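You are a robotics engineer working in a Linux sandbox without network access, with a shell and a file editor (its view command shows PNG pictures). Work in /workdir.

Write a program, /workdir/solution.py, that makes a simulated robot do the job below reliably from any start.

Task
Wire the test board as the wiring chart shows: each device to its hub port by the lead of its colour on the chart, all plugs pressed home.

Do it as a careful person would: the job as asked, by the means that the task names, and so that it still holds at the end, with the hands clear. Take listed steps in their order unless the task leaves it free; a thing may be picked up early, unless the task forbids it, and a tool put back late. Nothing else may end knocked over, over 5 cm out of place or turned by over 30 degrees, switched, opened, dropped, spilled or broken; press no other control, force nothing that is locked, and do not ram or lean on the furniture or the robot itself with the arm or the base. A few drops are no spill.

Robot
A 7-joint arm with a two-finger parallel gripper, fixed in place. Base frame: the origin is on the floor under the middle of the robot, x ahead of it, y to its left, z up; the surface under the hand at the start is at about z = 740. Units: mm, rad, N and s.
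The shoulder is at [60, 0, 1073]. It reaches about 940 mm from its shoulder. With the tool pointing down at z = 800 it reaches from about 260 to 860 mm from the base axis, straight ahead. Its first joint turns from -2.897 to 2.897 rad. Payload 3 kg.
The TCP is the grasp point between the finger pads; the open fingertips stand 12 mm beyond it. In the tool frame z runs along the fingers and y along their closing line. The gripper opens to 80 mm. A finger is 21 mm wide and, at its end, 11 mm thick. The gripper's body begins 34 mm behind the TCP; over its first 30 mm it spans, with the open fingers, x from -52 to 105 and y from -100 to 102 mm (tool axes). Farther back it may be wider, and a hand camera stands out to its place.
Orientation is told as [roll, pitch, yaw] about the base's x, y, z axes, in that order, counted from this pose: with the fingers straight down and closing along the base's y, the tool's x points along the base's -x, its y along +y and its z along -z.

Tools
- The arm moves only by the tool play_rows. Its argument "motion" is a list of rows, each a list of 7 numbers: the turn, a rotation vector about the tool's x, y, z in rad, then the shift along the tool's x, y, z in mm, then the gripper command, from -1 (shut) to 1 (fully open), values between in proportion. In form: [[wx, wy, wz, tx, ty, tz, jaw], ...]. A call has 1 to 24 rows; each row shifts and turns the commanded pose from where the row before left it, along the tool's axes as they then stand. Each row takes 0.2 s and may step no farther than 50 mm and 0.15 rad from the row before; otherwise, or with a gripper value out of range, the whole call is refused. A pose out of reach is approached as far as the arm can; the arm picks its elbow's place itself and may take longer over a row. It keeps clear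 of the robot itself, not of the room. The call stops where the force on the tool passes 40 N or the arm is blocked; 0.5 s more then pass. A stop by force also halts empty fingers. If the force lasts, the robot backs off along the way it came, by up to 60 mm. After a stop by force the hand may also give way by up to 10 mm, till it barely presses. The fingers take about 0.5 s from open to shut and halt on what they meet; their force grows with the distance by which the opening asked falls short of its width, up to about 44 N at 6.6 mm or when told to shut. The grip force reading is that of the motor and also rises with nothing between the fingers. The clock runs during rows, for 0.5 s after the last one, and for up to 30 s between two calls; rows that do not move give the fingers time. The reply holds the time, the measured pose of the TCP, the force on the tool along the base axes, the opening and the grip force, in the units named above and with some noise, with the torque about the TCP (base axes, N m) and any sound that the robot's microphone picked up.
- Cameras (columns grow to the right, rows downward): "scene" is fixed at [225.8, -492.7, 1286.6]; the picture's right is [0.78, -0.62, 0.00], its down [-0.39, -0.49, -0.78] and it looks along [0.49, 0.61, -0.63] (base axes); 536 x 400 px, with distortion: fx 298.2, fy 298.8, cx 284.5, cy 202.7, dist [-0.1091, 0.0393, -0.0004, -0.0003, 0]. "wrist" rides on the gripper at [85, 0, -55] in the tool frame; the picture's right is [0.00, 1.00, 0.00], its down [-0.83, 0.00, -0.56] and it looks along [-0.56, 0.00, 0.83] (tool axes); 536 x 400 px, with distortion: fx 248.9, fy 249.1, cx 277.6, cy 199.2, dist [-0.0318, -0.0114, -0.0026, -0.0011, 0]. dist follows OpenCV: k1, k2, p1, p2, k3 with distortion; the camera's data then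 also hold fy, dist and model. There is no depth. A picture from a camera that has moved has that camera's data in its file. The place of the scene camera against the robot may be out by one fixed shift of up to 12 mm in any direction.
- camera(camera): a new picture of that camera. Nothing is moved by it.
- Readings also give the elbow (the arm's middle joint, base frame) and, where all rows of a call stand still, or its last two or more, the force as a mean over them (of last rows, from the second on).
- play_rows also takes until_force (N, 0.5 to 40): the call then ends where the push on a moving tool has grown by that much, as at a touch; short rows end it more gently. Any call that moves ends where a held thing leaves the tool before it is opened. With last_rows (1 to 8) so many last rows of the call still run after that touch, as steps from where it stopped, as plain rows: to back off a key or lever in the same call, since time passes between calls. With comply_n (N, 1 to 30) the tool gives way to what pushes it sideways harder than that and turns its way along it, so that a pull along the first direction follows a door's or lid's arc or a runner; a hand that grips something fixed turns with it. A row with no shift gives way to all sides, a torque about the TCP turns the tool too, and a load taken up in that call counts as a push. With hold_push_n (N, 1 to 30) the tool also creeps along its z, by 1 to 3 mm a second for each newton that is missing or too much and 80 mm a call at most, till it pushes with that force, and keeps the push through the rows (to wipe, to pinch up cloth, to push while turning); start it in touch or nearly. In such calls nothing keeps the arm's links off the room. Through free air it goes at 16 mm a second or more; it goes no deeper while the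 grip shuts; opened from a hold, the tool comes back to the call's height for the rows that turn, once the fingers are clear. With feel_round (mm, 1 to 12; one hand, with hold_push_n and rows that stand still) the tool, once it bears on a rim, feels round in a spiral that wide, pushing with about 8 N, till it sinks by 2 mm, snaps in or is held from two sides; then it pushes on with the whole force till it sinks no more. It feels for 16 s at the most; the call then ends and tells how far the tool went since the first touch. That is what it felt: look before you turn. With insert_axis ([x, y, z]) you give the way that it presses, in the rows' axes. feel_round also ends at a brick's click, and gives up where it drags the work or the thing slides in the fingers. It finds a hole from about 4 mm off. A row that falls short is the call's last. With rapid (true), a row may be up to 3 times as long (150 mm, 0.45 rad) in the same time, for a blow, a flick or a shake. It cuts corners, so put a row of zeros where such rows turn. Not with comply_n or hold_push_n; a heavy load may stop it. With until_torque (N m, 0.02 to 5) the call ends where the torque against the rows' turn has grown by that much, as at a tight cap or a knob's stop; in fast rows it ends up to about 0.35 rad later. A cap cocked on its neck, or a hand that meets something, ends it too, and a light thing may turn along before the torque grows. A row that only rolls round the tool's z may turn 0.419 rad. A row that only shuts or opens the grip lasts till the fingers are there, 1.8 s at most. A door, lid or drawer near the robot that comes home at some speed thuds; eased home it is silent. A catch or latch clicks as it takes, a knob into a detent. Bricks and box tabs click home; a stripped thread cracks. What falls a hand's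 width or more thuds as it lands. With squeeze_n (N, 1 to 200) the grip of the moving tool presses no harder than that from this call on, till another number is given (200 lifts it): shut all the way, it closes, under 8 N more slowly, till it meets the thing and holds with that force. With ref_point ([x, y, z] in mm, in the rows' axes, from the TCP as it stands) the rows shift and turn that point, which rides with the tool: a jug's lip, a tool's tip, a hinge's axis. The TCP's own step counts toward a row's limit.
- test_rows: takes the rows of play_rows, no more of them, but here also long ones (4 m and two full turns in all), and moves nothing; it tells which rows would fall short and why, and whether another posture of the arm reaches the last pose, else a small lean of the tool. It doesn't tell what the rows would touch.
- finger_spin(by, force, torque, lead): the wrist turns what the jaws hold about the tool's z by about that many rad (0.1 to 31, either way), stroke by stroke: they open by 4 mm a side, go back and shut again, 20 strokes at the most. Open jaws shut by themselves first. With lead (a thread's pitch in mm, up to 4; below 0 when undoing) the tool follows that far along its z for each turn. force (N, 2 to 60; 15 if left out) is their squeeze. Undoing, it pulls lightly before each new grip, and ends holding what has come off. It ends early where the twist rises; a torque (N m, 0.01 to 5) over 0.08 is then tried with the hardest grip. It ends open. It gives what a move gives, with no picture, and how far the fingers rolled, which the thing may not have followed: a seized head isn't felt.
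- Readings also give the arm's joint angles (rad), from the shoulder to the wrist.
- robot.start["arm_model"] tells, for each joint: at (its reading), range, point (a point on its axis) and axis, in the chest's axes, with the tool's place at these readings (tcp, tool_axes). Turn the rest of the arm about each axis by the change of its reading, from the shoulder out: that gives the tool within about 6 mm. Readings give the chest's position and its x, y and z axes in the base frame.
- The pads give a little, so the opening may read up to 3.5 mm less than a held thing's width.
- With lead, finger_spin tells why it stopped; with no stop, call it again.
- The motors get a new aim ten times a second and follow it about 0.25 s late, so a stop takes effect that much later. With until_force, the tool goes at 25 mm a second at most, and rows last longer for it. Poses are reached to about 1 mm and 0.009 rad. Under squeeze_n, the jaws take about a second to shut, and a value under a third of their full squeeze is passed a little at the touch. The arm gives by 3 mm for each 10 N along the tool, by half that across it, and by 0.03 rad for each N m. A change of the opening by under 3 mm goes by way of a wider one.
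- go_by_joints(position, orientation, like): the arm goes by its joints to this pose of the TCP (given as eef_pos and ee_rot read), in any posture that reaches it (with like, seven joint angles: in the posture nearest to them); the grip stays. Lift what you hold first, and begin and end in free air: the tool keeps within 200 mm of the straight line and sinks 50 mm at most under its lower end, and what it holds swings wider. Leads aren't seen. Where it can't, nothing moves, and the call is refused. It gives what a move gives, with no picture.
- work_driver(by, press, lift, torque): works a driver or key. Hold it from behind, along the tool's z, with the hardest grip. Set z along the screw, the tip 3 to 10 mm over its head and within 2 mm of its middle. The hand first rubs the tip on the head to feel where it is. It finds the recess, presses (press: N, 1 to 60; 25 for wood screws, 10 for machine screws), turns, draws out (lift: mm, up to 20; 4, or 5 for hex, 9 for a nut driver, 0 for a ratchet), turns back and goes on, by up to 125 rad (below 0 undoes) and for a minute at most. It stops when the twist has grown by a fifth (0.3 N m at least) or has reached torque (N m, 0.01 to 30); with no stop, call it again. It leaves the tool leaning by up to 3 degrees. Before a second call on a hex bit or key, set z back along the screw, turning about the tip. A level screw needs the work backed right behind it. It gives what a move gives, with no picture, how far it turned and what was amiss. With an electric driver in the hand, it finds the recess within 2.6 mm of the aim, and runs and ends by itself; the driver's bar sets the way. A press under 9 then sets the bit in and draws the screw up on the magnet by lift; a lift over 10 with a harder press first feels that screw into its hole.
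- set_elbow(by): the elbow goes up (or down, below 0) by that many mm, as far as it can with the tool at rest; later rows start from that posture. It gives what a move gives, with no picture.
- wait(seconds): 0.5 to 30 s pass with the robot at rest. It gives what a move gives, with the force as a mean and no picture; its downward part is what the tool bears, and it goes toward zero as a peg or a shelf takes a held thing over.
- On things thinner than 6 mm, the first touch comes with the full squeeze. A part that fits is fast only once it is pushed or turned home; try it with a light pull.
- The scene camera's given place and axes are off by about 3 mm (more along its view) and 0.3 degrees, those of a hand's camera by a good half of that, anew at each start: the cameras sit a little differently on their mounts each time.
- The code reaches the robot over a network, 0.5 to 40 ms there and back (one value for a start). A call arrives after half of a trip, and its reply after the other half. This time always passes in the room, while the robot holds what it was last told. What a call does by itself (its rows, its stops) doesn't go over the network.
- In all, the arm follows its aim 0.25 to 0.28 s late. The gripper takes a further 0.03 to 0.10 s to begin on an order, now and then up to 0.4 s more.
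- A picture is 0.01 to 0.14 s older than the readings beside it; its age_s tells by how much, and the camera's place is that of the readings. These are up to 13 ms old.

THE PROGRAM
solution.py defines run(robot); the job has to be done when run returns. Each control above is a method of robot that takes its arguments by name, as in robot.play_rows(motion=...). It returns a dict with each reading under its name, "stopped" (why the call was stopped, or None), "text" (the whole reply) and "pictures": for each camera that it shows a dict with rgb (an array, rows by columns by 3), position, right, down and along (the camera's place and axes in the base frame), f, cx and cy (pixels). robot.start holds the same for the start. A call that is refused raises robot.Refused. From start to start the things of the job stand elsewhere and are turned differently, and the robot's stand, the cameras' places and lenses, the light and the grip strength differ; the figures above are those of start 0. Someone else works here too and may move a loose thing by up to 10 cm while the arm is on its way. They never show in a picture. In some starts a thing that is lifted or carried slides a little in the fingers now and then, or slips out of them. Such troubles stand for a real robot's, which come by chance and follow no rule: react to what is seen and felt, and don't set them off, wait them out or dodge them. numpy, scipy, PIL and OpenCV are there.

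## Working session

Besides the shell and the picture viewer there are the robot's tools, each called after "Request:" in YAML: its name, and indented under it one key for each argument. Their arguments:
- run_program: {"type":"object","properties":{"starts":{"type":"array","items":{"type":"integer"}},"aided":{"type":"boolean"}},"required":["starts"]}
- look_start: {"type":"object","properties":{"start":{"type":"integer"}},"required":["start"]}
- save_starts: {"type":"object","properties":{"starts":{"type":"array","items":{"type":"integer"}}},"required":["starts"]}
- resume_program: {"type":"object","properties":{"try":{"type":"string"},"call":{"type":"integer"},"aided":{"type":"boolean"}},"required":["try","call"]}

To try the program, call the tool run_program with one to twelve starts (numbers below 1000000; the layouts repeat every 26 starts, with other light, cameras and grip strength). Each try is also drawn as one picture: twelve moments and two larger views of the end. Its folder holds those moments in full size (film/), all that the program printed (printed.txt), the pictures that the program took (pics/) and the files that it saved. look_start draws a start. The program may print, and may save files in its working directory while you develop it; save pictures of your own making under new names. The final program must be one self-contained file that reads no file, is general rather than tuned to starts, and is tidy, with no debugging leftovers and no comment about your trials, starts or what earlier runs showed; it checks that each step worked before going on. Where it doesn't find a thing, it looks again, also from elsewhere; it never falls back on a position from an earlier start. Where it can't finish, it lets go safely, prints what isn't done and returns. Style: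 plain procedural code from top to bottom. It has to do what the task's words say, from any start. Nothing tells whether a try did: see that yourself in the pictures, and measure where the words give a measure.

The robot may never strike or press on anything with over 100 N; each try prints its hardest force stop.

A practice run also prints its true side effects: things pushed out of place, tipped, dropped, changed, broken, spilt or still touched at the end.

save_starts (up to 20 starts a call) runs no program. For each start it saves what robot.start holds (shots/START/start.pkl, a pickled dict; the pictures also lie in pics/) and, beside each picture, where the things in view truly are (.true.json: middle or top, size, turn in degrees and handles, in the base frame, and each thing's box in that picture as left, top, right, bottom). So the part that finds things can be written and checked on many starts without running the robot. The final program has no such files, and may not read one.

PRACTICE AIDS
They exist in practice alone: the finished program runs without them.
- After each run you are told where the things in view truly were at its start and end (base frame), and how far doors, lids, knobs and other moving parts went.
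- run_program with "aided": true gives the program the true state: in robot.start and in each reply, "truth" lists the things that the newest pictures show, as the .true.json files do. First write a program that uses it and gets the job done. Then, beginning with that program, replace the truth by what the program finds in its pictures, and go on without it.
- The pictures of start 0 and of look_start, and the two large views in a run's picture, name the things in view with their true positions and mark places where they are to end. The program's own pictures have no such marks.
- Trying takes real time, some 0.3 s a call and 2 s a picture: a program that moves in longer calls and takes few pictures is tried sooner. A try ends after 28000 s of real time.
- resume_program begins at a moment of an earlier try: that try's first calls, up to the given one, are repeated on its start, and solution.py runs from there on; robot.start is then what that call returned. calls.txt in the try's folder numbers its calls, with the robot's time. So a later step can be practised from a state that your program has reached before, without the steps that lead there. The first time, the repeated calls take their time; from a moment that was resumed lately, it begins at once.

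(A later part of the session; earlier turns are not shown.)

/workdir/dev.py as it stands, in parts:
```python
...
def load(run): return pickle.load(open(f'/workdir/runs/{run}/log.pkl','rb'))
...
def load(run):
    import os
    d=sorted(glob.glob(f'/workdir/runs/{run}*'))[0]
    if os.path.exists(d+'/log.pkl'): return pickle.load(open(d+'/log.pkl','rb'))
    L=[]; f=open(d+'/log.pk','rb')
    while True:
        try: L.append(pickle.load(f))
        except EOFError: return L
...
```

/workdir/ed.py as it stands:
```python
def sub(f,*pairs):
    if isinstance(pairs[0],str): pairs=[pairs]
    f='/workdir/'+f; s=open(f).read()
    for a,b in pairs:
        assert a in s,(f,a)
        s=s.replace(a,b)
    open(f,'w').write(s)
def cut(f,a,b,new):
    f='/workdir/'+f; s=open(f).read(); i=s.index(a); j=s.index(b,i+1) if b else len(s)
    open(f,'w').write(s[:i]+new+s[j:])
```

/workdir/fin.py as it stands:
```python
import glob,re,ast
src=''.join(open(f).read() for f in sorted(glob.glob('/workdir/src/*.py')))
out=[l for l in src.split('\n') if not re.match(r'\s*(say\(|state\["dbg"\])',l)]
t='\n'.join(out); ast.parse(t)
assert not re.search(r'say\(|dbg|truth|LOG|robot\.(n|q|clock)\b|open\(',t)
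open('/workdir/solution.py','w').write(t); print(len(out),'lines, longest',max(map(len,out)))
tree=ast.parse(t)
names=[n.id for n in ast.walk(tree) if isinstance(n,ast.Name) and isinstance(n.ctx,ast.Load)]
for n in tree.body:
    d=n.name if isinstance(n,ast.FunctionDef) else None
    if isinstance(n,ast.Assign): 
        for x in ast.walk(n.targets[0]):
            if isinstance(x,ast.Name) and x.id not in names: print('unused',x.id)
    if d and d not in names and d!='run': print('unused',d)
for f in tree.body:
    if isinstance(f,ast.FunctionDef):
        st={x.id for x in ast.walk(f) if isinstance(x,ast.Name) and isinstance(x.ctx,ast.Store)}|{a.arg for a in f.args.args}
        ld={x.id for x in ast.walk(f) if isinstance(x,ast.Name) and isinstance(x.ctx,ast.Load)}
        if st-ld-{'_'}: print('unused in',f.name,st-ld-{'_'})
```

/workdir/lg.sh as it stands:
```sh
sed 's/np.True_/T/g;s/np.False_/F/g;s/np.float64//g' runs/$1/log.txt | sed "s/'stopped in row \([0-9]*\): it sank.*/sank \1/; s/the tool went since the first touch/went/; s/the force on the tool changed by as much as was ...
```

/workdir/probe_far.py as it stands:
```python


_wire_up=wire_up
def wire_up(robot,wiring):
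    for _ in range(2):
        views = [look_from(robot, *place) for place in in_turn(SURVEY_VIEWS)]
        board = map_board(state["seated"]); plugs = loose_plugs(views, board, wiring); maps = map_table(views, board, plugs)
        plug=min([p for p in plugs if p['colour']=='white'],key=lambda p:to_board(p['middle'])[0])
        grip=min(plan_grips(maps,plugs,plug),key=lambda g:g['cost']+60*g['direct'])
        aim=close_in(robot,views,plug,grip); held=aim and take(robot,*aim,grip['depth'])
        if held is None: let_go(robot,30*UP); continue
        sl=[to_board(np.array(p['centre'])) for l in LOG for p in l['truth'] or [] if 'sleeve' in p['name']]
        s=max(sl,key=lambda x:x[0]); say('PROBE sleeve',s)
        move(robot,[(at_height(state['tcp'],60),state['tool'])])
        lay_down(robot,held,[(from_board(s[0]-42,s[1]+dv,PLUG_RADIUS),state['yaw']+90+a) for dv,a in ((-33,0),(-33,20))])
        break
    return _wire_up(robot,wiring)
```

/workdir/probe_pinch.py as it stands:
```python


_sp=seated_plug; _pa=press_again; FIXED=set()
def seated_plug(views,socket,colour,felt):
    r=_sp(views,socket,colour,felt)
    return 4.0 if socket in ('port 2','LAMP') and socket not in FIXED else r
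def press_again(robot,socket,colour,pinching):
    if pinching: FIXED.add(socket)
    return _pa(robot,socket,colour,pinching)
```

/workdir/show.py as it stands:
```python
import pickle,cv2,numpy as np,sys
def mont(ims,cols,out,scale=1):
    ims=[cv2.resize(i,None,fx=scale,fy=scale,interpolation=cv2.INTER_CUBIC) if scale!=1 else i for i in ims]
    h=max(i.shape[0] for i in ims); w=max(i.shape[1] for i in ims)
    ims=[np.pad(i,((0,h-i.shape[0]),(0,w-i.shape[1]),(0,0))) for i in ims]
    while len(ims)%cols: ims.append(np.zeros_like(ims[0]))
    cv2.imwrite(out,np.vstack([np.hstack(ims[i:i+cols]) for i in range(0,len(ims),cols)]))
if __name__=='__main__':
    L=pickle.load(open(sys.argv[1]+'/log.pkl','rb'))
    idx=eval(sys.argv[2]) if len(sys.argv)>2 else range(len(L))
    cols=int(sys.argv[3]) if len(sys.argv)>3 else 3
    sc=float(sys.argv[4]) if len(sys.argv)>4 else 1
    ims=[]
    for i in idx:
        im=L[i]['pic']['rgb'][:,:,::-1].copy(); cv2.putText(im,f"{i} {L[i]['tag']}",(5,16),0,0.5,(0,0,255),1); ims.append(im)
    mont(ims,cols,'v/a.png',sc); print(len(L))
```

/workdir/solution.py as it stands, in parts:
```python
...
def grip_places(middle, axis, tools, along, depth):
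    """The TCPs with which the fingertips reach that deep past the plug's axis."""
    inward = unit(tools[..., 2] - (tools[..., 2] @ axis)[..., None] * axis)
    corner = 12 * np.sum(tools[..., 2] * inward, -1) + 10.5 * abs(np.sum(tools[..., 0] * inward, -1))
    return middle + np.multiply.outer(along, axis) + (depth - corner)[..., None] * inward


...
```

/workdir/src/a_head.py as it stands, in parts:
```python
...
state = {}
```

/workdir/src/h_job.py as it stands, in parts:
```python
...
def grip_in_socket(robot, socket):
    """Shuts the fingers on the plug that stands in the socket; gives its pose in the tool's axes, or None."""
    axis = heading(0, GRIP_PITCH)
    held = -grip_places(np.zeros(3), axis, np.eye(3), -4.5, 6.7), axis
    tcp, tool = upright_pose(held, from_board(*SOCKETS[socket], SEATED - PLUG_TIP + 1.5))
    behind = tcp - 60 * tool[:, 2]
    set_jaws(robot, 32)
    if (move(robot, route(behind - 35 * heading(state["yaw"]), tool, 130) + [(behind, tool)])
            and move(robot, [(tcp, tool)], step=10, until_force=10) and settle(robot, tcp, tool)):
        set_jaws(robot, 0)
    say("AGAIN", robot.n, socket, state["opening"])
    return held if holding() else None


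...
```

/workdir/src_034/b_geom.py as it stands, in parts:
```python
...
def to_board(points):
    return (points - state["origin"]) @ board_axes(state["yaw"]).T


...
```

Request:
run_program:
  starts: [24,20,18,10]
  aided: true

```text
start 24: the program crashed; ended at 414 s after 295 calls; force stops 0; side effects: red lead b is still touched; picture: runs/037_start24/film.png
truly, at the start (base frame, mm): red lead middle [538.0, 383.0, 743.0]; red plug middle [394.0, 526.0, 747.0], turned 45.0 degrees; red plug middle [683.0, 240.0, 747.0], turned 45.0 degrees; yellow lead middle [549.0, 489.0, 743.0]; yellow plug middle [409.0, 637.0, 747.0], turned 43.0 degrees; yellow plug middle [688.0, 340.0, 747.0], turned 43.0 degrees; white lead middle [378.0, 466.0, 743.0]; white plug middle [224.0, 599.0, 747.0], turned 49.0 degrees; white plug middle [532.0, 332.0, 747.0], turned 49.0 degrees; blue lead middle [512.0, 465.0, 743.0]; blue plug middle [369.0, 611.0, 747.0], turned 44.0 degrees; blue plug middle [655.0, 320.0, 747.0], turned 44.0 degrees; buffer sleeve middle [177.0, 707.0, 752.0], turned 45.0 degrees; buffer sleeve middle [134.0, 750.0, 752.0], turned 45.0 degrees; suction cup middle [257.0, 768.0, 753.0], turned 45.0 degrees; buffer sleeve middle [92.0, 792.0, 752.0], turned 45.0 degrees
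truly, at the end (base frame, mm): red lead middle [507.0, 623.0, 812.0]; red plug middle [390.0, 519.0, 747.0], turned -45.0 degrees; red plug middle [555.0, 604.0, 816.0], turned -112.0 degrees; yellow lead middle [524.0, 633.0, 894.0]; yellow plug middle [469.0, 681.0, 792.0], turned 67.0 degrees; yellow plug middle [589.0, 571.0, 792.0], turned -112.0 degrees; white lead middle [268.0, 570.0, 743.0]; white plug middle [417.0, 434.0, 747.0], turned 48.0 degrees; blue lead middle [508.0, 460.0, 743.0]; blue plug middle [344.0, 578.0, 747.0], turned 63.0 degrees; blue plug middle [655.0, 320.0, 747.0], turned 44.0 degrees; wiring chart middle [795.0, 729.0, 873.0], turned -48.0 degrees; suction cup middle [257.0, 768.0, 753.0], turned 45.0 degrees; insulating tape middle [583.0, 1022.0, 749.0], turned -45.0 degrees
Traceback (most recent call last):
  File "solution.py", line 1345, in run
    ROBOT=Spy(robot); _run(ROBOT)
                      ~~~~^^^^^^^
  File "solution.py", line 1303, in run
    left = wire_up(robot, wiring)
  File "solution.py", line 1368, in wire_up
    return _wire_up(robot,wiring)
  File "solution.py", line 1265, in wire_up
    doubtful = inspect(robot, wiring)
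  File "solution.py", line 1251, in inspect
    there, home = press_again(robot, socket, wiring[socket], socket in pinching)
                  ~~~~~~~~~~~^^^^^^^^^^^^^^^^^^^^^^^^^^^^^^^^^^^^^^^^^^^^^^^^^^^
  File "solution.py", line 1377, in press_again
    return _pa(robot,socket,colour,pinching)
  File "solution.py", line 1109, in press_again
    if not plug_in(robot, held, socket):
           ~~~~~~~^^^^^^^^^^^^^^^^^^^^^
  File "solution.py", line 1149, in plug_in
    if not (move(robot, [upright_pose(held, hole + 14 * UP, turn)], step=20) and check_grip(robot, held)):
                                                                                 ~~~~~~~~~~^^^^^^^^^^^^^
  File "solution.py", line 1042, in check_grip
    held[0] = held[0] + np.clip(slide, -4, 4) * held[1]
    ~~~~^^^
TypeError: 'tuple' object does not support item assignment

start 20: the program crashed; ended at 311 s after 215 calls; force stops 0; side effects: blue lead b is still touched; picture: runs/037_start20/film.png
truly, at the start (base frame, mm): red lead middle [440.0, 478.0, 743.0]; red plug middle [299.0, 625.0, 747.0], turned 44.0 degrees; red plug middle [582.0, 332.0, 747.0], turned 44.0 degrees; yellow lead middle [568.0, 484.0, 743.0]; yellow plug middle [394.0, 584.0, 747.0], turned 63.0 degrees; yellow plug middle [721.0, 352.0, 747.0], turned 50.0 degrees; white lead middle [442.0, 394.0, 743.0]; white plug middle [307.0, 547.0, 747.0], turned 41.0 degrees; white plug middle [577.0, 241.0, 747.0], turned 41.0 degrees; blue lead middle [504.0, 526.0, 744.0]; blue plug middle [367.0, 677.0, 747.0], turned 44.0 degrees; blue plug middle [634.0, 370.0, 747.0], turned 41.0 degrees; buffer sleeve middle [177.0, 707.0, 752.0], turned 45.0 degrees; buffer sleeve middle [135.0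, 750.0, 752.0], turned 45.0 degrees; suction cup middle [258.0, 768.0, 753.0], turned 45.0 degrees; buffer sleeve middle [92.0, 792.0, 752.0], turned 45.0 degrees
truly, at the end (base frame, mm): red lead middle [440.0, 478.0, 743.0]; red plug middle [299.0, 625.0, 747.0], turned 44.0 degrees; red plug middle [582.0, 332.0, 747.0], turned 44.0 degrees; yellow lead middle [562.0, 477.0, 743.0]; yellow plug middle [393.0, 579.0, 747.0], turned 68.0 degrees; yellow plug middle [667.0, 315.0, 747.0], turned 12.0 degrees; white lead middle [263.0, 567.0, 743.0]; white plug middle [406.0, 423.0, 747.0], turned 45.0 degrees; blue lead middle [605.0, 507.0, 807.0]; blue plug middle [433.0, 581.0, 747.0], turned 67.0 degrees; blue plug middle [723.0, 427.0, 816.0], turned -112.0 degrees; wiring chart middle [798.0, 719.0, 873.0], turned -55.0 degrees
Traceback (most recent call last):
  File "solution.py", line 1345, in run
    ROBOT=Spy(robot); _run(ROBOT)
                      ~~~~^^^^^^^
  File "solution.py", line 1303, in run
    left = wire_up(robot, wiring)
  File "solution.py", line 1368, in wire_up
    return _wire_up(robot,wiring)
  File "solution.py", line 1265, in wire_up
    doubtful = inspect(robot, wiring)
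  File "solution.py", line 1251, in inspect
    there, home = press_again(robot, socket, wiring[socket], socket in pinching)
                  ~~~~~~~~~~~^^^^^^^^^^^^^^^^^^^^^^^^^^^^^^^^^^^^^^^^^^^^^^^^^^^
  File "solution.py", line 1377, in press_again
    return _pa(robot,socket,colour,pinching)
  File "solution.py", line 1109, in press_again
    if not plug_in(robot, held, socket):
           ~~~~~~~^^^^^^^^^^^^^^^^^^^^^
  File "solution.py", line 1149, in plug_in
    if not (move(robot, [upright_pose(held, hole + 14 * UP, turn)], step=20) and check_grip(robot, held)):
                                                                                 ~~~~~~~~~~^^^^^^^^^^^^^
  File "solution.py", line 1042, in check_grip
    held[0] = held[0] + np.clip(slide, -4, 4) * held[1]
    ~~~~^^^
TypeError: 'tuple' object does not support item assignment

start 18: the program crashed; ended at 691 s after 472 calls; force stops 0; side effects: red lead b is still touched; picture: runs/037_start18/film.png
truly, at the start (base frame, mm): red lead middle [585.0, 417.0, 743.0]; red plug middle [406.0, 513.0, 747.0], turned 65.0 degrees; red plug middle [762.0, 314.0, 747.0], turned 60.0 degrees; yellow lead middle [526.0, 526.0, 743.0]; yellow plug middle [375.0, 662.0, 747.0], turned 48.0 degrees; yellow plug middle [678.0, 389.0, 747.0], turned 48.0 degrees; white lead middle [375.0, 474.0, 743.0]; white plug middle [228.0, 616.0, 747.0], turned 46.0 degrees; white plug middle [521.0, 332.0, 747.0], turned 46.0 degrees; blue lead middle [501.0, 445.0, 743.0]; blue plug middle [357.0, 589.0, 747.0], turned 45.0 degrees; blue plug middle [646.0, 302.0, 747.0], turned 45.0 degrees
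truly, at the end (base frame, mm): red lead middle [527.0, 612.0, 810.0]; red plug middle [395.0, 522.0, 747.0], turned -63.0 degrees; red plug middle [557.0, 603.0, 815.0], turned -112.0 degrees; yellow lead middle [530.0, 633.0, 895.0]; yellow plug middle [470.0, 681.0, 792.0], turned -158.0 degrees; yellow plug middle [590.0, 571.0, 793.0], turned 158.0 degrees; white lead middle [598.0, 572.0, 889.0]; white plug middle [524.0, 635.0, 792.0], turned 114.0 degrees; white plug middle [668.0, 484.0, 792.0], turned -112.0 degrees; blue lead middle [501.0, 443.0, 743.0]; blue plug middle [351.0, 581.0, 747.0], turned 52.0 degrees; wiring chart middle [755.0, 713.0, 873.0], turned -44.0 degrees; insulating tape middle [583.0, 1022.0, 749.0], turned -45.0 degrees
Traceback (most recent call last):
  File "solution.py", line 1345, in run
    ROBOT=Spy(robot); _run(ROBOT)
                      ~~~~^^^^^^^
  File "solution.py", line 1303, in run
    left = wire_up(robot, wiring)
  File "solution.py", line 1368, in wire_up
    return _wire_up(robot,wiring)
  File "solution.py", line 1265, in wire_up
    doubtful = inspect(robot, wiring)
  File "solution.py", line 1251, in inspect
    there, home = press_again(robot, socket, wiring[socket], socket in pinching)
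                  ~~~~~~~~~~~^^^^^^^^^^^^^^^^^^^^^^^^^^^^^^^^^^^^^^^^^^^^^^^^^^^
  File "solution.py", line 1377, in press_again
    return _pa(robot,socket,colour,pinching)
  File "solution.py", line 1109, in press_again
    if not plug_in(robot, held, socket):
           ~~~~~~~^^^^^^^^^^^^^^^^^^^^^
  File "solution.py", line 1149, in plug_in
    if not (move(robot, [upright_pose(held, hole + 14 * UP, turn)], step=20) and check_grip(robot, held)):
                                                                                 ~~~~~~~~~~^^^^^^^^^^^^^
  File "solution.py", line 1042, in check_grip
    held[0] = held[0] + np.clip(slide, -4, 4) * held[1]
    ~~~~^^^
TypeError: 'tuple' object does not support item assignment

start 10: the program crashed; ended at 678 s after 476 calls; force stops 0; side effects: red lead b is still touched; picture: runs/037_start10/film.png
truly, at the start (base frame, mm): red lead middle [609.0, 408.0, 743.0]; red plug middle [424.0, 492.0, 747.0], turned 71.0 degrees; red plug middle [787.0, 308.0, 747.0], turned 59.0 degrees; yellow lead middle [577.0, 428.0, 744.0]; yellow plug middle [458.0, 590.0, 747.0], turned 45.0 degrees; yellow plug middle [711.0, 280.0, 747.0], turned 55.0 degrees; white lead middle [393.0, 463.0, 743.0]; white plug middle [274.0, 627.0, 747.0], turned 36.0 degrees; white plug middle [513.0, 298.0, 747.0], turned 36.0 degrees; blue lead middle [521.0, 421.0, 743.0]; blue plug middle [380.0, 568.0, 747.0], turned 45.0 degrees; blue plug middle [662.0, 274.0, 747.0], turned 44.0 degrees
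truly, at the end (base frame, mm): red lead middle [547.0, 631.0, 865.0]; red plug middle [449.0, 703.0, 792.0], turned 112.0 degrees; red plug middle [592.0, 568.0, 816.0], turned 158.0 degrees; yellow lead middle [567.0, 557.0, 805.0]; yellow plug middle [505.0, 646.0, 792.0], turned 157.0 degrees; yellow plug middle [624.0, 535.0, 792.0], turned -112.0 degrees; white lead middle [388.0, 465.0, 743.0]; white plug middle [271.0, 601.0, 747.0], turned 80.0 degrees; white plug middle [501.0, 319.0, 747.0], turned 71.0 degrees; blue lead middle [520.0, 421.0, 743.0]; blue plug middle [378.0, 567.0, 747.0], turned 45.0 degrees; wiring chart middle [861.0, 630.0, 873.0], turned -51.0 degrees; suction cup middle [293.0, 733.0, 753.0], turned 45.0 degrees; buffer sleeve middle [212.0, 672.0, 752.0], turned 45.0 degrees; insulating tape middle [619.0, 986.0, 749.0], turned -45.0 degrees
Traceback (most recent call last):
  File "solution.py", line 1345, in run
    ROBOT=Spy(robot); _run(ROBOT)
                      ~~~~^^^^^^^
  File "solution.py", line 1303, in run
    left = wire_up(robot, wiring)
  File "solution.py", line 1368, in wire_up
    return _wire_up(robot,wiring)
  File "solution.py", line 1265, in wire_up
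    doubtful = inspect(robot, wiring)
  File "solution.py", line 1251, in inspect
    there, home = press_again(robot, socket, wiring[socket], socket in pinching)
                  ~~~~~~~~~~~^^^^^^^^^^^^^^^^^^^^^^^^^^^^^^^^^^^^^^^^^^^^^^^^^^^
  File "solution.py", line 1377, in press_again
    return _pa(robot,socket,colour,pinching)
  File "solution.py", line 1109, in press_again
    if not plug_in(robot, held, socket):
           ~~~~~~~^^^^^^^^^^^^^^^^^^^^^
  File "solution.py", line 1149, in plug_in
    if not (move(robot, [upright_pose(held, hole + 14 * UP, turn)], step=20) and check_grip(robot, held)):
                                                                                 ~~~~~~~~~~^^^^^^^^^^^^^
  File "solution.py", line 1042, in check_grip
    held[0] = held[0] + np.clip(slide, -4, 4) * held[1]
    ~~~~^^^
TypeError: 'tuple' object does not support item assignment
```

```bash
cd /workdir && python3 - <<'E'
from ed import *
sub('src/h_job.py','held = -grip_places(np.zeros(3), axis, np.eye(3), -4.5, 6.7), axis','held = [-grip_places(np.zeros(3), axis, np.eye(3), -4.5, 6.7), axis]')
E
sh lg.sh 037_start18 | grep -E "^SURVEY.*True|white" | cut -c1-110 | tail -12
sh mk.sh; cat probe_far.py probe_pinch.py >> solution.py; python3 -c "import solution"
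```

```text
  plug white [-2.6,-220.6,7.4] 3 flat 1.05 buried 2 41.13 VALVE [(3, T)]
  plug white [-2.7,-220.5,7.4] 3 flat 1.05 buried 1 40.75 VALVE [(3, T)]
  plug white [-2.4,-220.7,7.4] 2 flat 1.04 buried 0 40.71 VALVE [(3, T)]
  plug white [-2.3,-220.6,7.4] 2 flat 1.05 buried 0 41.09 VALVE [(3, T)]
  plug white [-2.6,-220.5,7.4] 3 flat 1.04 buried 0 62.11 VALVE [(3, T)]
  plug white [-224.,-50.6,22.9] 188 110 0.71 buried 0 12.44 port 1 []
TAKE 255 white [-2.6,-220.5,7.4] -> aside 41 32 6.70 [93.2,0.,0.]
  plug white [220.3,-236.6,7.4] -18 flat 0.96 buried 0 12.89 VALVE [(2, T)]
  plug white [-165.1,-278.2,7.4] 193 flat 0.95 buried 0 9.37 port 1 [(6, T)]
TAKE 285 white [220.3,-236.6,7.4] -> VALVE 2 32 6.70 [71.3,48.,0.]
  plug white [-102.2,-213.,7.4] -119 flat 1.02 buried 0 0.00 port 1 [(18, T)]
TAKE 326 white [-102.2,-213.,7.4] -> port 1 -131 32 6.70 [-31.7,44.,-2.8]
```

Request:
run_program:
  starts: [24,20,18]
  aided: true

```text
start 24: the program ran to its end; ended at 893 s after 665 calls; force stops 0; side effects: none; picture: runs/038_start24/film.png
truly, at the start (base frame, mm): red lead middle [538.0, 383.0, 743.0]; red plug middle [394.0, 526.0, 747.0], turned 45.0 degrees; red plug middle [683.0, 240.0, 747.0], turned 45.0 degrees; yellow lead middle [549.0, 489.0, 743.0]; yellow plug middle [409.0, 637.0, 747.0], turned 43.0 degrees; yellow plug middle [688.0, 340.0, 747.0], turned 43.0 degrees; white lead middle [378.0, 466.0, 743.0]; white plug middle [224.0, 599.0, 747.0], turned 49.0 degrees; white plug middle [532.0, 332.0, 747.0], turned 49.0 degrees; blue lead middle [512.0, 465.0, 743.0]; blue plug middle [369.0, 611.0, 747.0], turned 44.0 degrees; blue plug middle [655.0, 320.0, 747.0], turned 44.0 degrees; buffer sleeve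 middle [177.0, 707.0, 752.0], turned 45.0 degrees; buffer sleeve middle [134.0, 750.0, 752.0], turned 45.0 degrees; suction cup middle [257.0, 768.0, 753.0], turned 45.0 degrees; buffer sleeve middle [92.0, 792.0, 752.0], turned 45.0 degrees
truly, at the end (base frame, mm): red lead middle [497.0, 674.0, 891.0]; red plug middle [413.0, 738.0, 792.0], turned -20.0 degrees; red plug middle [556.0, 603.0, 792.0], turned -111.0 degrees; yellow lead middle [533.0, 645.0, 892.0]; yellow plug middle [469.0, 682.0, 792.0], turned 69.0 degrees; yellow plug middle [589.0, 571.0, 792.0], turned -112.0 degrees; white lead middle [604.0, 565.0, 891.0]; white plug middle [524.0, 636.0, 792.0], turned -66.0 degrees; white plug middle [667.0, 484.0, 792.0], turned -22.0 degrees; blue lead middle [677.0, 498.0, 895.0]; blue plug middle [621.0, 538.0, 792.0], turned 71.0 degrees; blue plug middle [724.0, 427.0, 792.0], turned -112.0 degrees; suction cup middle [257.0, 768.0, 753.0], turned 45.0 degrees; buffer sleeve middle [177.0, 707.0, 752.0], turned 45.0 degrees; suction cup middle [213.0, 812.0, 753.0], turned 45.0 degrees; buffer sleeve middle [134.0, 750.0, 752.0], turned 46.0 degrees
The board is wired.

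start 20: the program ran to its end; ended at 1182 s after 901 calls; force stops 0; side effects: none; picture: runs/038_start20/film.png
truly, at the start (base frame, mm): red lead middle [440.0, 478.0, 743.0]; red plug middle [299.0, 625.0, 747.0], turned 44.0 degrees; red plug middle [582.0, 332.0, 747.0], turned 44.0 degrees; yellow lead middle [568.0, 484.0, 743.0]; yellow plug middle [394.0, 584.0, 747.0], turned 63.0 degrees; yellow plug middle [721.0, 352.0, 747.0], turned 50.0 degrees; white lead middle [442.0, 394.0, 743.0]; white plug middle [307.0, 547.0, 747.0], turned 41.0 degrees; white plug middle [577.0, 241.0, 747.0], turned 41.0 degrees; blue lead middle [504.0, 526.0, 744.0]; blue plug middle [367.0, 677.0, 747.0], turned 44.0 degrees; blue plug middle [634.0, 370.0, 747.0], turned 41.0 degrees; buffer sleeve middle [177.0, 707.0, 752.0], turned 45.0 degrees; buffer sleeve middle [135.0, 750.0, 752.0], turned 45.0 degrees; suction cup middle [258.0, 768.0, 753.0], turned 45.0 degrees; buffer sleeve middle [92.0, 792.0, 752.0], turned 45.0 degrees
truly, at the end (base frame, mm): red lead middle [493.0, 690.0, 890.0]; red plug middle [414.0, 738.0, 792.0], turned 113.0 degrees; red plug middle [557.0, 603.0, 792.0], turned -107.0 degrees; yellow lead middle [548.0, 618.0, 836.0]; yellow plug middle [470.0, 682.0, 792.0], turned -66.0 degrees; yellow plug middle [589.0, 570.0, 792.0], turned -112.0 degrees; white lead middle [612.0, 559.0, 888.0]; white plug middle [524.0, 636.0, 792.0], turned 67.0 degrees; white plug middle [668.0, 483.0, 792.0], turned -158.0 degrees; blue lead middle [675.0, 501.0, 896.0]; blue plug middle [622.0, 538.0, 792.0], turned 68.0 degrees; blue plug middle [724.0, 427.0, 792.0], turned -67.0 degrees
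The board is wired.

start 18: the program ran to its end; ended at 1057 s after 739 calls; force stops 0; side effects: none; picture: runs/038_start18/film.png
truly, at the start (base frame, mm): red lead middle [585.0, 417.0, 743.0]; red plug middle [406.0, 513.0, 747.0], turned 65.0 degrees; red plug middle [762.0, 314.0, 747.0], turned 60.0 degrees; yellow lead middle [526.0, 526.0, 743.0]; yellow plug middle [375.0, 662.0, 747.0], turned 48.0 degrees; yellow plug middle [678.0, 389.0, 747.0], turned 48.0 degrees; white lead middle [375.0, 474.0, 743.0]; white plug middle [228.0, 616.0, 747.0], turned 46.0 degrees; white plug middle [521.0, 332.0, 747.0], turned 46.0 degrees; blue lead middle [501.0, 445.0, 743.0]; blue plug middle [357.0, 589.0, 747.0], turned 45.0 degrees; blue plug middle [646.0, 302.0, 747.0], turned 45.0 degrees
truly, at the end (base frame, mm): red lead middle [504.0, 676.0, 890.0]; red plug middle [413.0, 739.0, 792.0], turned -26.0 degrees; red plug middle [556.0, 603.0, 792.0], turned -113.0 degrees; yellow lead middle [539.0, 648.0, 889.0]; yellow plug middle [469.0, 682.0, 792.0], turned -158.0 degrees; yellow plug middle [589.0, 571.0, 792.0], turned 157.0 degrees; white lead middle [606.0, 557.0, 890.0]; white plug middle [524.0, 636.0, 792.0], turned 67.0 degrees; white plug middle [667.0, 484.0, 792.0], turned -158.0 degrees; blue lead middle [673.0, 498.0, 897.0]; blue plug middle [621.0, 538.0, 792.0], turned 68.0 degrees; blue plug middle [724.0, 427.0, 792.0], turned -112.0 degrees; suction cup middle [257.0, 768.0, 753.0], turned 45.0 degrees; buffer sleeve middle [177.0, 707.0, 752.0], turned 45.0 degrees; suction cup middle [213.0, 812.0, 753.0], turned 45.0 degrees; buffer sleeve middle [134.0, 750.0, 752.0], turned 45.0 degrees
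The board is wired.
```

```bash
cd /workdir && for s in 24 20 18; do echo == $s; sh lg.sh 038_start$s | grep -E "^SURVEY.*True|TAKE.*white|REPLUG|pop|plug white \[-[34]" | cut -c1-100; done; python3 - <<'E'
from dev import *
L=load('038_start20'); state.update(L[-1]['state'])
print([(i,to_board(np.array(p['centre'])).round().tolist(),p['yaw']) for i,l in enumerate(L) for p in l['truth'] or [] if 'sleeve' in p['name']][-2:],len(L))
E
```

```text
== 24
SURVEY 251 47 345 True
  plug white [-407.,-228.3,7.4] 178 flat 0.95 buried 0 12.78 port 1 [(84, F)]
TAKE 252 white [-407.,-228.3,7.4] -> aside 84 21 2.00 [88.3,0.,-13.]
REPLUG 345 port 2
   # 346 play_rows ['heard: pop'] [-0.3, 0.9, 0.1] 
TAKE 424 white [-273.7,-219.5,7.4] -> port 1 5 32 6.70 [-56.2,48.,0.]
TAKE 463 white [108.3,-188.8,7.4] -> VALVE -148 32 6.70 [9.5,48.,0.]
REPLUG 635 LAMP
   # 636 play_rows ['heard: pop'] [-0.2, -0.8, 0.0] 
== 20
REPLUG 269 LAMP
   # 270 play_rows ['heard: pop'] [-0.3, -0.2, -0.5] 
REPLUG 456 port 2
   # 458 play_rows ['heard: pop'] [-0.1, -0.4, 0.2] 
SURVEY 607 106 789 True
  plug white [-407.3,-228.7,7.4] 179 flat 0.97 buried 0 9.22 port 1 [(84, F)]
TAKE 608 white [-407.3,-228.7,7.4] -> aside 84 21 2.00 [89.3,0.,-13.]
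TAKE 637 white [-271.2,-229.3,7.4] -> port 1 4 32 6.70 [-46.5,48.,0.]
TAKE 677 white [82.,-249.6,7.4] -> VALVE -148 32 6.70 [12.6,48.,0.]
== 18
SURVEY 92 22 131 True
  plug white [-406.9,-228.5,7.4] 179 flat 0.97 buried 0 12.25 port 1 [(66, F)]
TAKE 93 white [-406.9,-228.5,7.4] -> aside 66 21 5.00 [90.6,-11.9,-7.2]
REPLUG 407 port 2
   # 408 play_rows ['heard: pop'] [0.2, 0.4, 0.6] 
REPLUG 552 LAMP
   # 553 play_rows ['heard: pop'] [0.2, -0.2, 0.7] 
TAKE 664 white [-262.6,-228.,7.4] -> port 1 4 32 6.70 [-42.4,48.,0.]
TAKE 699 white [99.3,-222.5,7.4] -> VALVE -148 32 6.70 [10.9,48.,0.]
[(147, [-365.0, -195.0, 12.0], 45.0), (148, [-365.0, -195.0, 12.0], 45.0)] 150
```

```bash
cd /workdir && python3 fin.py && python3 -c "import solution" && cp solution.py final_b.py && cp -r src src_039
```

```text
1280 lines, longest 121
```

Request:
run_program:
  starts: [5200,5201,5206,5207,5208,5209,5210,5216,5217,5218,5224,5225]

```text
start 5200: the program ran to its end; ended at 1057 s after 717 calls; force stops 0; side effects: none; picture: runs/039_start5200/film.png
truly, at the start (base frame, mm): red lead middle [497.0, 428.0, 751.0]; red plug middle [456.0, 622.0, 784.0], turned 17.0 degrees; red plug middle [581.0, 245.0, 747.0], turned 34.0 degrees; yellow lead middle [442.0, 553.0, 743.0]; yellow plug middle [293.0, 692.0, 747.0], turned 48.0 degrees; yellow plug middle [589.0, 411.0, 747.0], turned 46.0 degrees; white lead middle [353.0, 432.0, 743.0]; white plug middle [217.0, 584.0, 747.0], turned 42.0 degrees; white plug middle [488.0, 279.0, 747.0], turned 42.0 degrees; blue lead middle [446.0, 469.0, 745.0]; blue plug middle [299.0, 610.0, 747.0], turned 45.0 degrees; blue plug middle [588.0, 323.0, 747.0], turned 38.0 degrees
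truly, at the end (base frame, mm): red lead middle [430.0, 700.0, 871.0]; red plug middle [486.0, 603.0, 792.0], turned -66.0 degrees; red plug middle [342.0, 738.0, 792.0], turned 157.0 degrees; yellow lead middle [461.0, 657.0, 876.0]; yellow plug middle [518.0, 570.0, 792.0], turned -112.0 degrees; yellow plug middle [399.0, 682.0, 792.0], turned -157.0 degrees; white lead middle [520.0, 569.0, 890.0]; white plug middle [453.0, 636.0, 792.0], turned -66.0 degrees; white plug middle [597.0, 484.0, 792.0], turned 68.0 degrees; blue lead middle [571.0, 524.0, 828.0]; blue plug middle [551.0, 539.0, 792.0], turned 68.0 degrees; blue plug middle [653.0, 427.0, 792.0], turned -111.0 degrees; suction cup middle [187.0, 768.0, 753.0], turned 45.0 degrees; buffer sleeve middle [106.0, 707.0, 752.0], turned 45.0 degrees; suction cup middle [142.0, 812.0, 753.0], turned 45.0 degrees; buffer sleeve middle [64.0, 750.0, 752.0], turned 45.0 degrees
The board is wired.

start 5201: the program ran to its end; ended at 687 s after 493 calls; force stops 0; side effects: none; picture: runs/039_start5201/film.png
truly, at the start (base frame, mm): red lead middle [369.0, 364.0, 743.0]; red plug middle [224.0, 507.0, 747.0], turned 45.0 degrees; red plug middle [514.0, 220.0, 747.0], turned 45.0 degrees; yellow lead middle [409.0, 520.0, 743.0]; yellow plug middle [268.0, 667.0, 747.0], turned 44.0 degrees; yellow plug middle [550.0, 373.0, 747.0], turned 44.0 degrees; white lead middle [296.0, 401.0, 743.0]; white plug middle [144.0, 537.0, 747.0], turned 48.0 degrees; white plug middle [447.0, 265.0, 747.0], turned 48.0 degrees; blue lead middle [421.0, 430.0, 743.0]; blue plug middle [277.0, 573.0, 747.0], turned 45.0 degrees; blue plug middle [566.0, 287.0, 747.0], turned 45.0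 degrees
truly, at the end (base frame, mm): red lead middle [389.0, 648.0, 891.0]; red plug middle [307.0, 703.0, 792.0], turned -23.0 degrees; red plug middle [450.0, 568.0, 792.0], turned -114.0 degrees; yellow lead middle [428.0, 599.0, 895.0]; yellow plug middle [363.0, 646.0, 792.0], turned 158.0 degrees; yellow plug middle [483.0, 535.0, 792.0], turned 157.0 degrees; white lead middle [496.0, 543.0, 887.0]; white plug middle [418.0, 600.0, 792.0], turned 112.0 degrees; white plug middle [562.0, 448.0, 792.0], turned -113.0 degrees; blue lead middle [574.0, 471.0, 893.0]; blue plug middle [515.0, 503.0, 792.0], turned 114.0 degrees; blue plug middle [618.0, 392.0, 792.0], turned -112.0 degrees; suction cup middle [151.0, 733.0, 753.0], turned 45.0 degrees; buffer sleeve middle [71.0, 672.0, 752.0], turned 45.0 degrees; suction cup middle [107.0, 777.0, 753.0], turned 45.0 degrees; buffer sleeve middle [28.0, 714.0, 752.0], turned 45.0 degrees
The board is wired.

start 5206: the program ran to its end; ended at 952 s after 674 calls; force stops 0; side effects: none; picture: runs/039_start5206/film.png
truly, at the start (base frame, mm): red lead middle [534.0, 505.0, 743.0]; red plug middle [363.0, 612.0, 747.0], turned 70.0 degrees; red plug middle [679.0, 364.0, 747.0], turned 43.0 degrees; yellow lead middle [460.0, 613.0, 743.0]; yellow plug middle [311.0, 752.0, 747.0], turned 45.0 degrees; yellow plug middle [599.0, 465.0, 747.0], turned 34.0 degrees; white lead middle [455.0, 408.0, 743.0]; white plug middle [311.0, 552.0, 747.0], turned 45.0 degrees; white plug middle [599.0, 263.0, 747.0], turned 45.0 degrees; blue lead middle [436.0, 511.0, 743.0]; blue plug middle [292.0, 655.0, 747.0], turned 45.0 degrees; blue plug middle [580.0, 367.0, 747.0], turned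 45.0 degrees; buffer sleeve middle [142.0, 742.0, 752.0], turned 45.0 degrees
truly, at the end (base frame, mm): red lead middle [477.0, 689.0, 845.0]; red plug middle [378.0, 773.0, 792.0], turned 149.0 degrees; red plug middle [521.0, 639.0, 792.0], turned 160.0 degrees; yellow lead middle [501.0, 683.0, 893.0]; yellow plug middle [435.0, 717.0, 792.0], turned 70.0 degrees; yellow plug middle [554.0, 606.0, 792.0], turned -67.0 degrees; white lead middle [571.0, 619.0, 882.0]; white plug middle [489.0, 671.0, 792.0], turned 112.0 degrees; white plug middle [632.0, 519.0, 792.0], turned -114.0 degrees; blue lead middle [647.0, 527.0, 819.0]; blue plug middle [586.0, 574.0, 792.0], turned 67.0 degrees; blue plug middle [689.0, 462.0, 792.0], turned -68.0 degrees
The board is wired.

start 5207: the program ran to its end; ended at 863 s after 633 calls; force stops 0; side effects: none; picture: runs/039_start5207/film.png
truly, at the start (base frame, mm): red lead middle [399.0, 438.0, 747.0]; red plug middle [218.0, 453.0, 747.0], turned 112.0 degrees; red plug middle [537.0, 305.0, 747.0], turned -144.0 degrees; yellow lead middle [320.0, 614.0, 743.0]; yellow plug middle [178.0, 760.0, 747.0], turned 44.0 degrees; yellow plug middle [461.0, 467.0, 747.0], turned 44.0 degrees; white lead middle [310.0, 434.0, 743.0]; white plug middle [145.0, 554.0, 747.0], turned 54.0 degrees; white plug middle [475.0, 314.0, 747.0], turned 54.0 degrees; blue lead middle [261.0, 543.0, 743.0]; blue plug middle [110.0, 680.0, 747.0], turned 48.0 degrees; blue plug middle [411.0, 406.0, 747.0], turned 48.0 degrees
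truly, at the end (base frame, mm): red lead middle [331.0, 679.0, 816.0]; red plug middle [236.0, 773.0, 792.0], turned -110.0 degrees; red plug middle [380.0, 638.0, 792.0], turned 113.0 degrees; yellow lead middle [358.0, 673.0, 894.0]; yellow plug middle [293.0, 717.0, 792.0], turned -157.0 degrees; yellow plug middle [412.0, 606.0, 792.0], turned 157.0 degrees; white lead middle [428.0, 584.0, 880.0]; white plug middle [347.0, 671.0, 792.0], turned 157.0 degrees; white plug middle [491.0, 519.0, 792.0], turned -113.0 degrees; blue lead middle [499.0, 534.0, 895.0]; blue plug middle [445.0, 574.0, 792.0], turned 158.0 degrees; blue plug middle [548.0, 462.0, 793.0], turned 158.0 degrees
The board is wired.

start 5208: the program ran to its end; ended at 630 s after 456 calls; force stops 0; side effects: none; picture: runs/039_start5208/film.png
truly, at the start (base frame, mm): red lead middle [390.0, 377.0, 743.0]; red plug middle [233.0, 507.0, 747.0], turned 51.0 degrees; red plug middle [548.0, 248.0, 747.0], turned 50.0 degrees; yellow lead middle [421.0, 487.0, 743.0]; yellow plug middle [290.0, 644.0, 747.0], turned 40.0 degrees; yellow plug middle [552.0, 331.0, 747.0], turned 40.0 degrees; white lead middle [278.0, 405.0, 743.0]; white plug middle [122.0, 537.0, 747.0], turned 50.0 degrees; white plug middle [433.0, 273.0, 747.0], turned 50.0 degrees; blue lead middle [304.0, 552.0, 743.0]; blue plug middle [171.0, 706.0, 747.0], turned 41.0 degrees; blue plug middle [438.0, 398.0, 747.0], turned 41.0 degrees
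truly, at the end (base frame, mm): red lead middle [351.0, 679.0, 893.0]; red plug middle [272.0, 738.0, 792.0], turned 68.0 degrees; red plug middle [415.0, 603.0, 792.0], turned -110.0 degrees; yellow lead middle [396.0, 647.0, 891.0]; yellow plug middle [327.0, 681.0, 793.0], turned 94.0 degrees; yellow plug middle [448.0, 571.0, 792.0], turned -113.0 degrees; white lead middle [461.0, 578.0, 887.0]; white plug middle [383.0, 636.0, 792.0], turned 113.0 degrees; white plug middle [526.0, 483.0, 792.0], turned -112.0 degrees; blue lead middle [506.0, 512.0, 824.0]; blue plug middle [480.0, 538.0, 792.0], turned 67.0 degrees; blue plug middle [583.0, 427.0, 792.0], turned 157.0 degrees; suction cup middle [116.0, 768.0, 753.0], turned 45.0 degrees; buffer sleeve middle [36.0, 707.0, 752.0], turned 45.0 degrees; suction cup middle [72.0, 812.0, 753.0], turned 45.0 degrees; buffer sleeve middle [-7.0, 750.0, 752.0], turned 45.0 degrees
The board is wired.

start 5209: the program ran to its end; ended at 833 s after 598 calls; force stops 0; side effects: none; picture: runs/039_start5209/film.png
truly, at the start (base frame, mm): red lead middle [510.0, 384.0, 743.0]; red plug middle [672.0, 260.0, 747.0], turned 53.0 degrees; yellow lead middle [495.0, 506.0, 743.0]; yellow plug middle [640.0, 363.0, 747.0], turned 45.0 degrees; white lead middle [377.0, 421.0, 743.0]; white plug middle [522.0, 279.0, 747.0], turned 46.0 degrees; blue lead middle [461.0, 440.0, 743.0]; blue plug middle [622.0, 316.0, 747.0], turned 55.0 degrees
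truly, at the end (base frame, mm): red lead middle [467.0, 645.0, 888.0]; red plug middle [377.0, 702.0, 793.0], turned 20.0 degrees; red plug middle [521.0, 567.0, 792.0], turned -112.0 degrees; yellow lead middle [498.0, 596.0, 895.0]; yellow plug middle [434.0, 646.0, 792.0], turned 156.0 degrees; yellow plug middle [554.0, 535.0, 792.0], turned 155.0 degrees; white lead middle [564.0, 538.0, 889.0]; white plug middle [489.0, 600.0, 792.0], turned 112.0 degrees; white plug middle [632.0, 448.0, 792.0], turned -112.0 degrees; blue lead middle [650.0, 450.0, 897.0]; blue plug middle [586.0, 503.0, 792.0], turned 68.0 degrees; blue plug middle [688.0, 391.0, 793.0], turned -158.0 degrees; wiring chart middle [733.0, 661.0, 873.0], turned -58.0 degrees
The board is wired.

start 5210: the program ran to its end; ended at 779 s after 536 calls; force stops 0; side effects: none; picture: runs/039_start5210/film.png
truly, at the start (base frame, mm): red lead middle [609.0, 408.0, 743.0]; red plug middle [424.0, 492.0, 747.0], turned 71.0 degrees; red plug middle [787.0, 308.0, 747.0], turned 59.0 degrees; yellow lead middle [577.0, 428.0, 744.0]; yellow plug middle [458.0, 590.0, 747.0], turned 45.0 degrees; yellow plug middle [711.0, 280.0, 747.0], turned 55.0 degrees; white lead middle [393.0, 463.0, 743.0]; white plug middle [274.0, 627.0, 747.0], turned 36.0 degrees; white plug middle [513.0, 298.0, 747.0], turned 36.0 degrees; blue lead middle [521.0, 421.0, 743.0]; blue plug middle [380.0, 568.0, 747.0], turned 45.0 degrees; blue plug middle [662.0, 274.0, 747.0], turned 44.0 degrees; buffer sleeve middle [212.0, 672.0, 752.0], turned 45.0 degrees; buffer sleeve middle [170.0, 714.0, 752.0], turned 45.0 degrees; buffer sleeve middle [127.0, 757.0, 752.0], turned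 45.0 degrees
truly, at the end (base frame, mm): red lead middle [544.0, 617.0, 812.0]; red plug middle [449.0, 702.0, 792.0], turned 159.0 degrees; red plug middle [592.0, 568.0, 792.0], turned -110.0 degrees; yellow lead middle [539.0, 617.0, 818.0]; yellow plug middle [505.0, 646.0, 792.0], turned 113.0 degrees; yellow plug middle [624.0, 535.0, 792.0], turned 158.0 degrees; white lead middle [644.0, 548.0, 884.0]; white plug middle [559.0, 600.0, 792.0], turned 114.0 degrees; white plug middle [703.0, 449.0, 792.0], turned -113.0 degrees; blue lead middle [714.0, 469.0, 894.0]; blue plug middle [657.0, 503.0, 792.0], turned 111.0 degrees; blue plug middle [759.0, 392.0, 792.0], turned -110.0 degrees; suction cup middle [293.0, 733.0, 753.0], turned 45.0 degrees; buffer sleeve middle [212.0, 672.0, 752.0], turned 45.0 degrees; suction cup middle [248.0, 777.0, 753.0], turned 45.0 degrees; buffer sleeve middle [170.0, 714.0, 752.0], turned 45.0 degrees
The board is wired.

start 5216: the program ran to its end; ended at 772 s after 544 calls; force stops 0; side effects: none; picture: runs/039_start5216/film.png
truly, at the start (base frame, mm): red lead middle [393.0, 502.0, 743.0]; red plug middle [233.0, 628.0, 747.0], turned 52.0 degrees; red plug middle [554.0, 377.0, 747.0], turned 52.0 degrees; yellow lead middle [376.0, 607.0, 743.0]; yellow plug middle [245.0, 763.0, 747.0], turned 41.0 degrees; yellow plug middle [508.0, 452.0, 747.0], turned 40.0 degrees; white lead middle [344.0, 459.0, 743.0]; white plug middle [172.0, 568.0, 747.0], turned 58.0 degrees; white plug middle [516.0, 350.0, 747.0], turned 58.0 degrees; blue lead middle [287.0, 670.0, 743.0]; blue plug middle [181.0, 844.0, 747.0], turned 31.0 degrees; blue plug middle [376.0, 488.0, 747.0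], turned 15.0 degrees
truly, at the end (base frame, mm): red lead middle [347.0, 752.0, 892.0]; red plug middle [272.0, 809.0, 792.0], turned 113.0 degrees; red plug middle [415.0, 674.0, 792.0], turned -114.0 degrees; yellow lead middle [392.0, 708.0, 895.0]; yellow plug middle [328.0, 752.0, 792.0], turned 65.0 degrees; yellow plug middle [448.0, 641.0, 792.0], turned -112.0 degrees; white lead middle [456.0, 641.0, 889.0]; white plug middle [383.0, 706.0, 792.0], turned 112.0 degrees; white plug middle [526.0, 554.0, 792.0], turned -112.0 degrees; blue lead middle [501.0, 592.0, 841.0]; blue plug middle [481.0, 609.0, 792.0], turned 68.0 degrees; blue plug middle [583.0, 498.0, 792.0], turned -112.0 degrees; wiring chart middle [637.0, 779.0, 873.0], turned -54.0 degrees
The board is wired.

start 5217: the program ran to its end; ended at 904 s after 626 calls; force stops 0; side effects: none; picture: runs/039_start5217/film.png
truly, at the start (base frame, mm): red lead middle [532.0, 369.0, 743.0]; red plug middle [403.0, 527.0, 747.0], turned 39.0 degrees; red plug middle [661.0, 211.0, 747.0], turned 39.0 degrees; yellow lead middle [483.0, 497.0, 743.0]; yellow plug middle [350.0, 651.0, 747.0], turned 42.0 degrees; yellow plug middle [635.0, 365.0, 748.0], turned 55.0 degrees; white lead middle [387.0, 450.0, 743.0]; white plug middle [284.0, 626.0, 747.0], turned 30.0 degrees; white plug middle [490.0, 274.0, 747.0], turned 30.0 degrees; blue lead middle [537.0, 383.0, 746.0]; blue plug middle [374.0, 323.0, 747.0], turned 137.0 degrees; blue plug middle [695.0, 293.0, 747.0], turned 43.0 degrees
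truly, at the end (base frame, mm): red lead middle [508.0, 583.0, 849.0]; red plug middle [413.0, 667.0, 792.0], turned -112.0 degrees; red plug middle [557.0, 532.0, 792.0], turned -113.0 degrees; yellow lead middle [569.0, 530.0, 846.0]; yellow plug middle [470.0, 611.0, 792.0], turned 160.0 degrees; yellow plug middle [590.0, 501.0, 793.0], turned 161.0 degrees; white lead middle [605.0, 506.0, 888.0]; white plug middle [524.0, 564.0, 792.0], turned 114.0 degrees; white plug middle [668.0, 414.0, 793.0], turned -114.0 degrees; blue lead middle [686.0, 462.0, 865.0]; blue plug middle [621.0, 467.0, 792.0], turned 113.0 degrees; blue plug middle [724.0, 356.0, 792.0], turned -156.0 degrees; suction cup middle [258.0, 697.0, 753.0], turned 45.0 degrees; buffer sleeve middle [177.0, 636.0, 752.0], turned 45.0 degrees; suction cup middle [213.0, 742.0, 753.0], turned 45.0 degrees; buffer sleeve middle [134.0, 679.0, 752.0], turned 45.0 degrees
The board is wired.

start 5218: the program ran to its end; ended at 751 s after 542 calls; force stops 0; side effects: none; picture: runs/039_start5218/film.png
truly, at the start (base frame, mm): red lead middle [586.0, 417.0, 743.0]; red plug middle [406.0, 512.0, 747.0], turned 65.0 degrees; red plug middle [762.0, 314.0, 747.0], turned 60.0 degrees; yellow lead middle [526.0, 526.0, 743.0]; yellow plug middle [375.0, 661.0, 747.0], turned 48.0 degrees; yellow plug middle [678.0, 389.0, 747.0], turned 48.0 degrees; white lead middle [375.0, 474.0, 743.0]; white plug middle [229.0, 616.0, 747.0], turned 46.0 degrees; white plug middle [521.0, 332.0, 747.0], turned 46.0 degrees; blue lead middle [501.0, 445.0, 743.0]; blue plug middle [357.0, 589.0, 747.0], turned 45.0 degrees; blue plug middle [646.0, 302.0, 747.0], turned 45.0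 degrees
truly, at the end (base frame, mm): red lead middle [503.0, 678.0, 889.0]; red plug middle [413.0, 738.0, 792.0], turned -25.0 degrees; red plug middle [556.0, 603.0, 792.0], turned -114.0 degrees; yellow lead middle [546.0, 631.0, 894.0]; yellow plug middle [470.0, 682.0, 792.0], turned 112.0 degrees; yellow plug middle [589.0, 570.0, 792.0], turned -160.0 degrees; white lead middle [601.0, 575.0, 888.0]; white plug middle [524.0, 635.0, 792.0], turned 114.0 degrees; white plug middle [667.0, 483.0, 792.0], turned -112.0 degrees; blue lead middle [678.0, 505.0, 894.0]; blue plug middle [621.0, 538.0, 792.0], turned 112.0 degrees; blue plug middle [724.0, 427.0, 792.0], turned -113.0 degrees; suction cup middle [258.0, 768.0, 753.0], turned 45.0 degrees; buffer sleeve middle [177.0, 707.0, 752.0], turned 45.0 degrees; suction cup middle [213.0, 812.0, 753.0], turned 45.0 degrees; buffer sleeve middle [135.0, 750.0, 752.0], turned 45.0 degrees
The board is wired.

start 5224: the program ran to its end; ended at 740 s after 537 calls; force stops 0; side effects: none; picture: runs/039_start5224/film.png
truly, at the start (base frame, mm): red lead middle [539.0, 383.0, 743.0]; red plug middle [394.0, 526.0, 747.0], turned 45.0 degrees; red plug middle [683.0, 239.0, 747.0], turned 45.0 degrees; yellow lead middle [549.0, 488.0, 743.0]; yellow plug middle [409.0, 637.0, 747.0], turned 43.0 degrees; yellow plug middle [688.0, 339.0, 747.0], turned 43.0 degrees; white lead middle [378.0, 465.0, 743.0]; white plug middle [224.0, 599.0, 747.0], turned 49.0 degrees; white plug middle [532.0, 332.0, 747.0], turned 49.0 degrees; blue lead middle [512.0, 465.0, 743.0]; blue plug middle [370.0, 611.0, 747.0], turned 44.0 degrees; blue plug middle [655.0, 319.0, 747.0],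 turned 44.0 degrees
truly, at the end (base frame, mm): red lead middle [510.0, 649.0, 842.0]; red plug middle [413.0, 738.0, 792.0], turned 154.0 degrees; red plug middle [557.0, 603.0, 792.0], turned -111.0 degrees; yellow lead middle [550.0, 657.0, 885.0]; yellow plug middle [470.0, 682.0, 793.0], turned 68.0 degrees; yellow plug middle [589.0, 570.0, 792.0], turned -110.0 degrees; white lead middle [598.0, 593.0, 878.0]; white plug middle [524.0, 635.0, 792.0], turned 160.0 degrees; white plug middle [668.0, 484.0, 792.0], turned -111.0 degrees; blue lead middle [687.0, 499.0, 894.0]; blue plug middle [622.0, 538.0, 792.0], turned 67.0 degrees; blue plug middle [724.0, 427.0, 792.0], turned -112.0 degrees; suction cup middle [258.0, 768.0, 753.0], turned 45.0 degrees; buffer sleeve middle [177.0, 707.0, 752.0], turned 45.0 degrees; suction cup middle [213.0, 812.0, 753.0], turned 45.0 degrees; buffer sleeve middle [135.0, 750.0, 752.0], turned 45.0 degrees
The board is wired.

start 5225: the program ran to its end; ended at 795 s after 562 calls; force stops 0; side effects: none; picture: runs/039_start5225/film.png
truly, at the start (base frame, mm): red lead middle [573.0, 477.0, 750.0]; red plug middle [447.0, 627.0, 748.0], turned -115.0 degrees; red plug middle [673.0, 302.0, 747.0], turned 37.0 degrees; yellow lead middle [530.0, 534.0, 745.0]; yellow plug middle [367.0, 652.0, 747.0], turned 56.0 degrees; yellow plug middle [661.0, 383.0, 747.0], turned 29.0 degrees; white lead middle [390.0, 417.0, 743.0]; white plug middle [247.0, 562.0, 747.0], turned 45.0 degrees; white plug middle [534.0, 272.0, 747.0], turned 45.0 degrees; blue lead middle [580.0, 470.0, 744.0]; blue plug middle [406.0, 572.0, 747.0], turned 54.0 degrees; blue plug middle [736.0, 343.0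, 747.0], turned 41.0 degrees; buffer sleeve middle [177.0, 707.0, 752.0], turned 45.0 degrees; buffer sleeve middle [135.0, 750.0, 752.0], turned 45.0 degrees; suction cup middle [258.0, 768.0, 753.0], turned 45.0 degrees
truly, at the end (base frame, mm): red lead middle [490.0, 680.0, 893.0]; red plug middle [413.0, 738.0, 792.0], turned 112.0 degrees; red plug middle [557.0, 603.0, 792.0], turned -112.0 degrees; yellow lead middle [554.0, 638.0, 891.0]; yellow plug middle [470.0, 681.0, 792.0], turned 67.0 degrees; yellow plug middle [589.0, 571.0, 792.0], turned -157.0 degrees; white lead middle [599.0, 575.0, 888.0]; white plug middle [524.0, 635.0, 792.0], turned 115.0 degrees; white plug middle [668.0, 484.0, 792.0], turned -112.0 degrees; blue lead middle [680.0, 501.0, 896.0]; blue plug middle [622.0, 538.0, 792.0], turned 112.0 degrees; blue plug middle [724.0, 427.0, 792.0], turned -157.0 degrees; wiring chart middle [780.0, 677.0, 873.0], turned -40.0 degrees
The board is wired.
```

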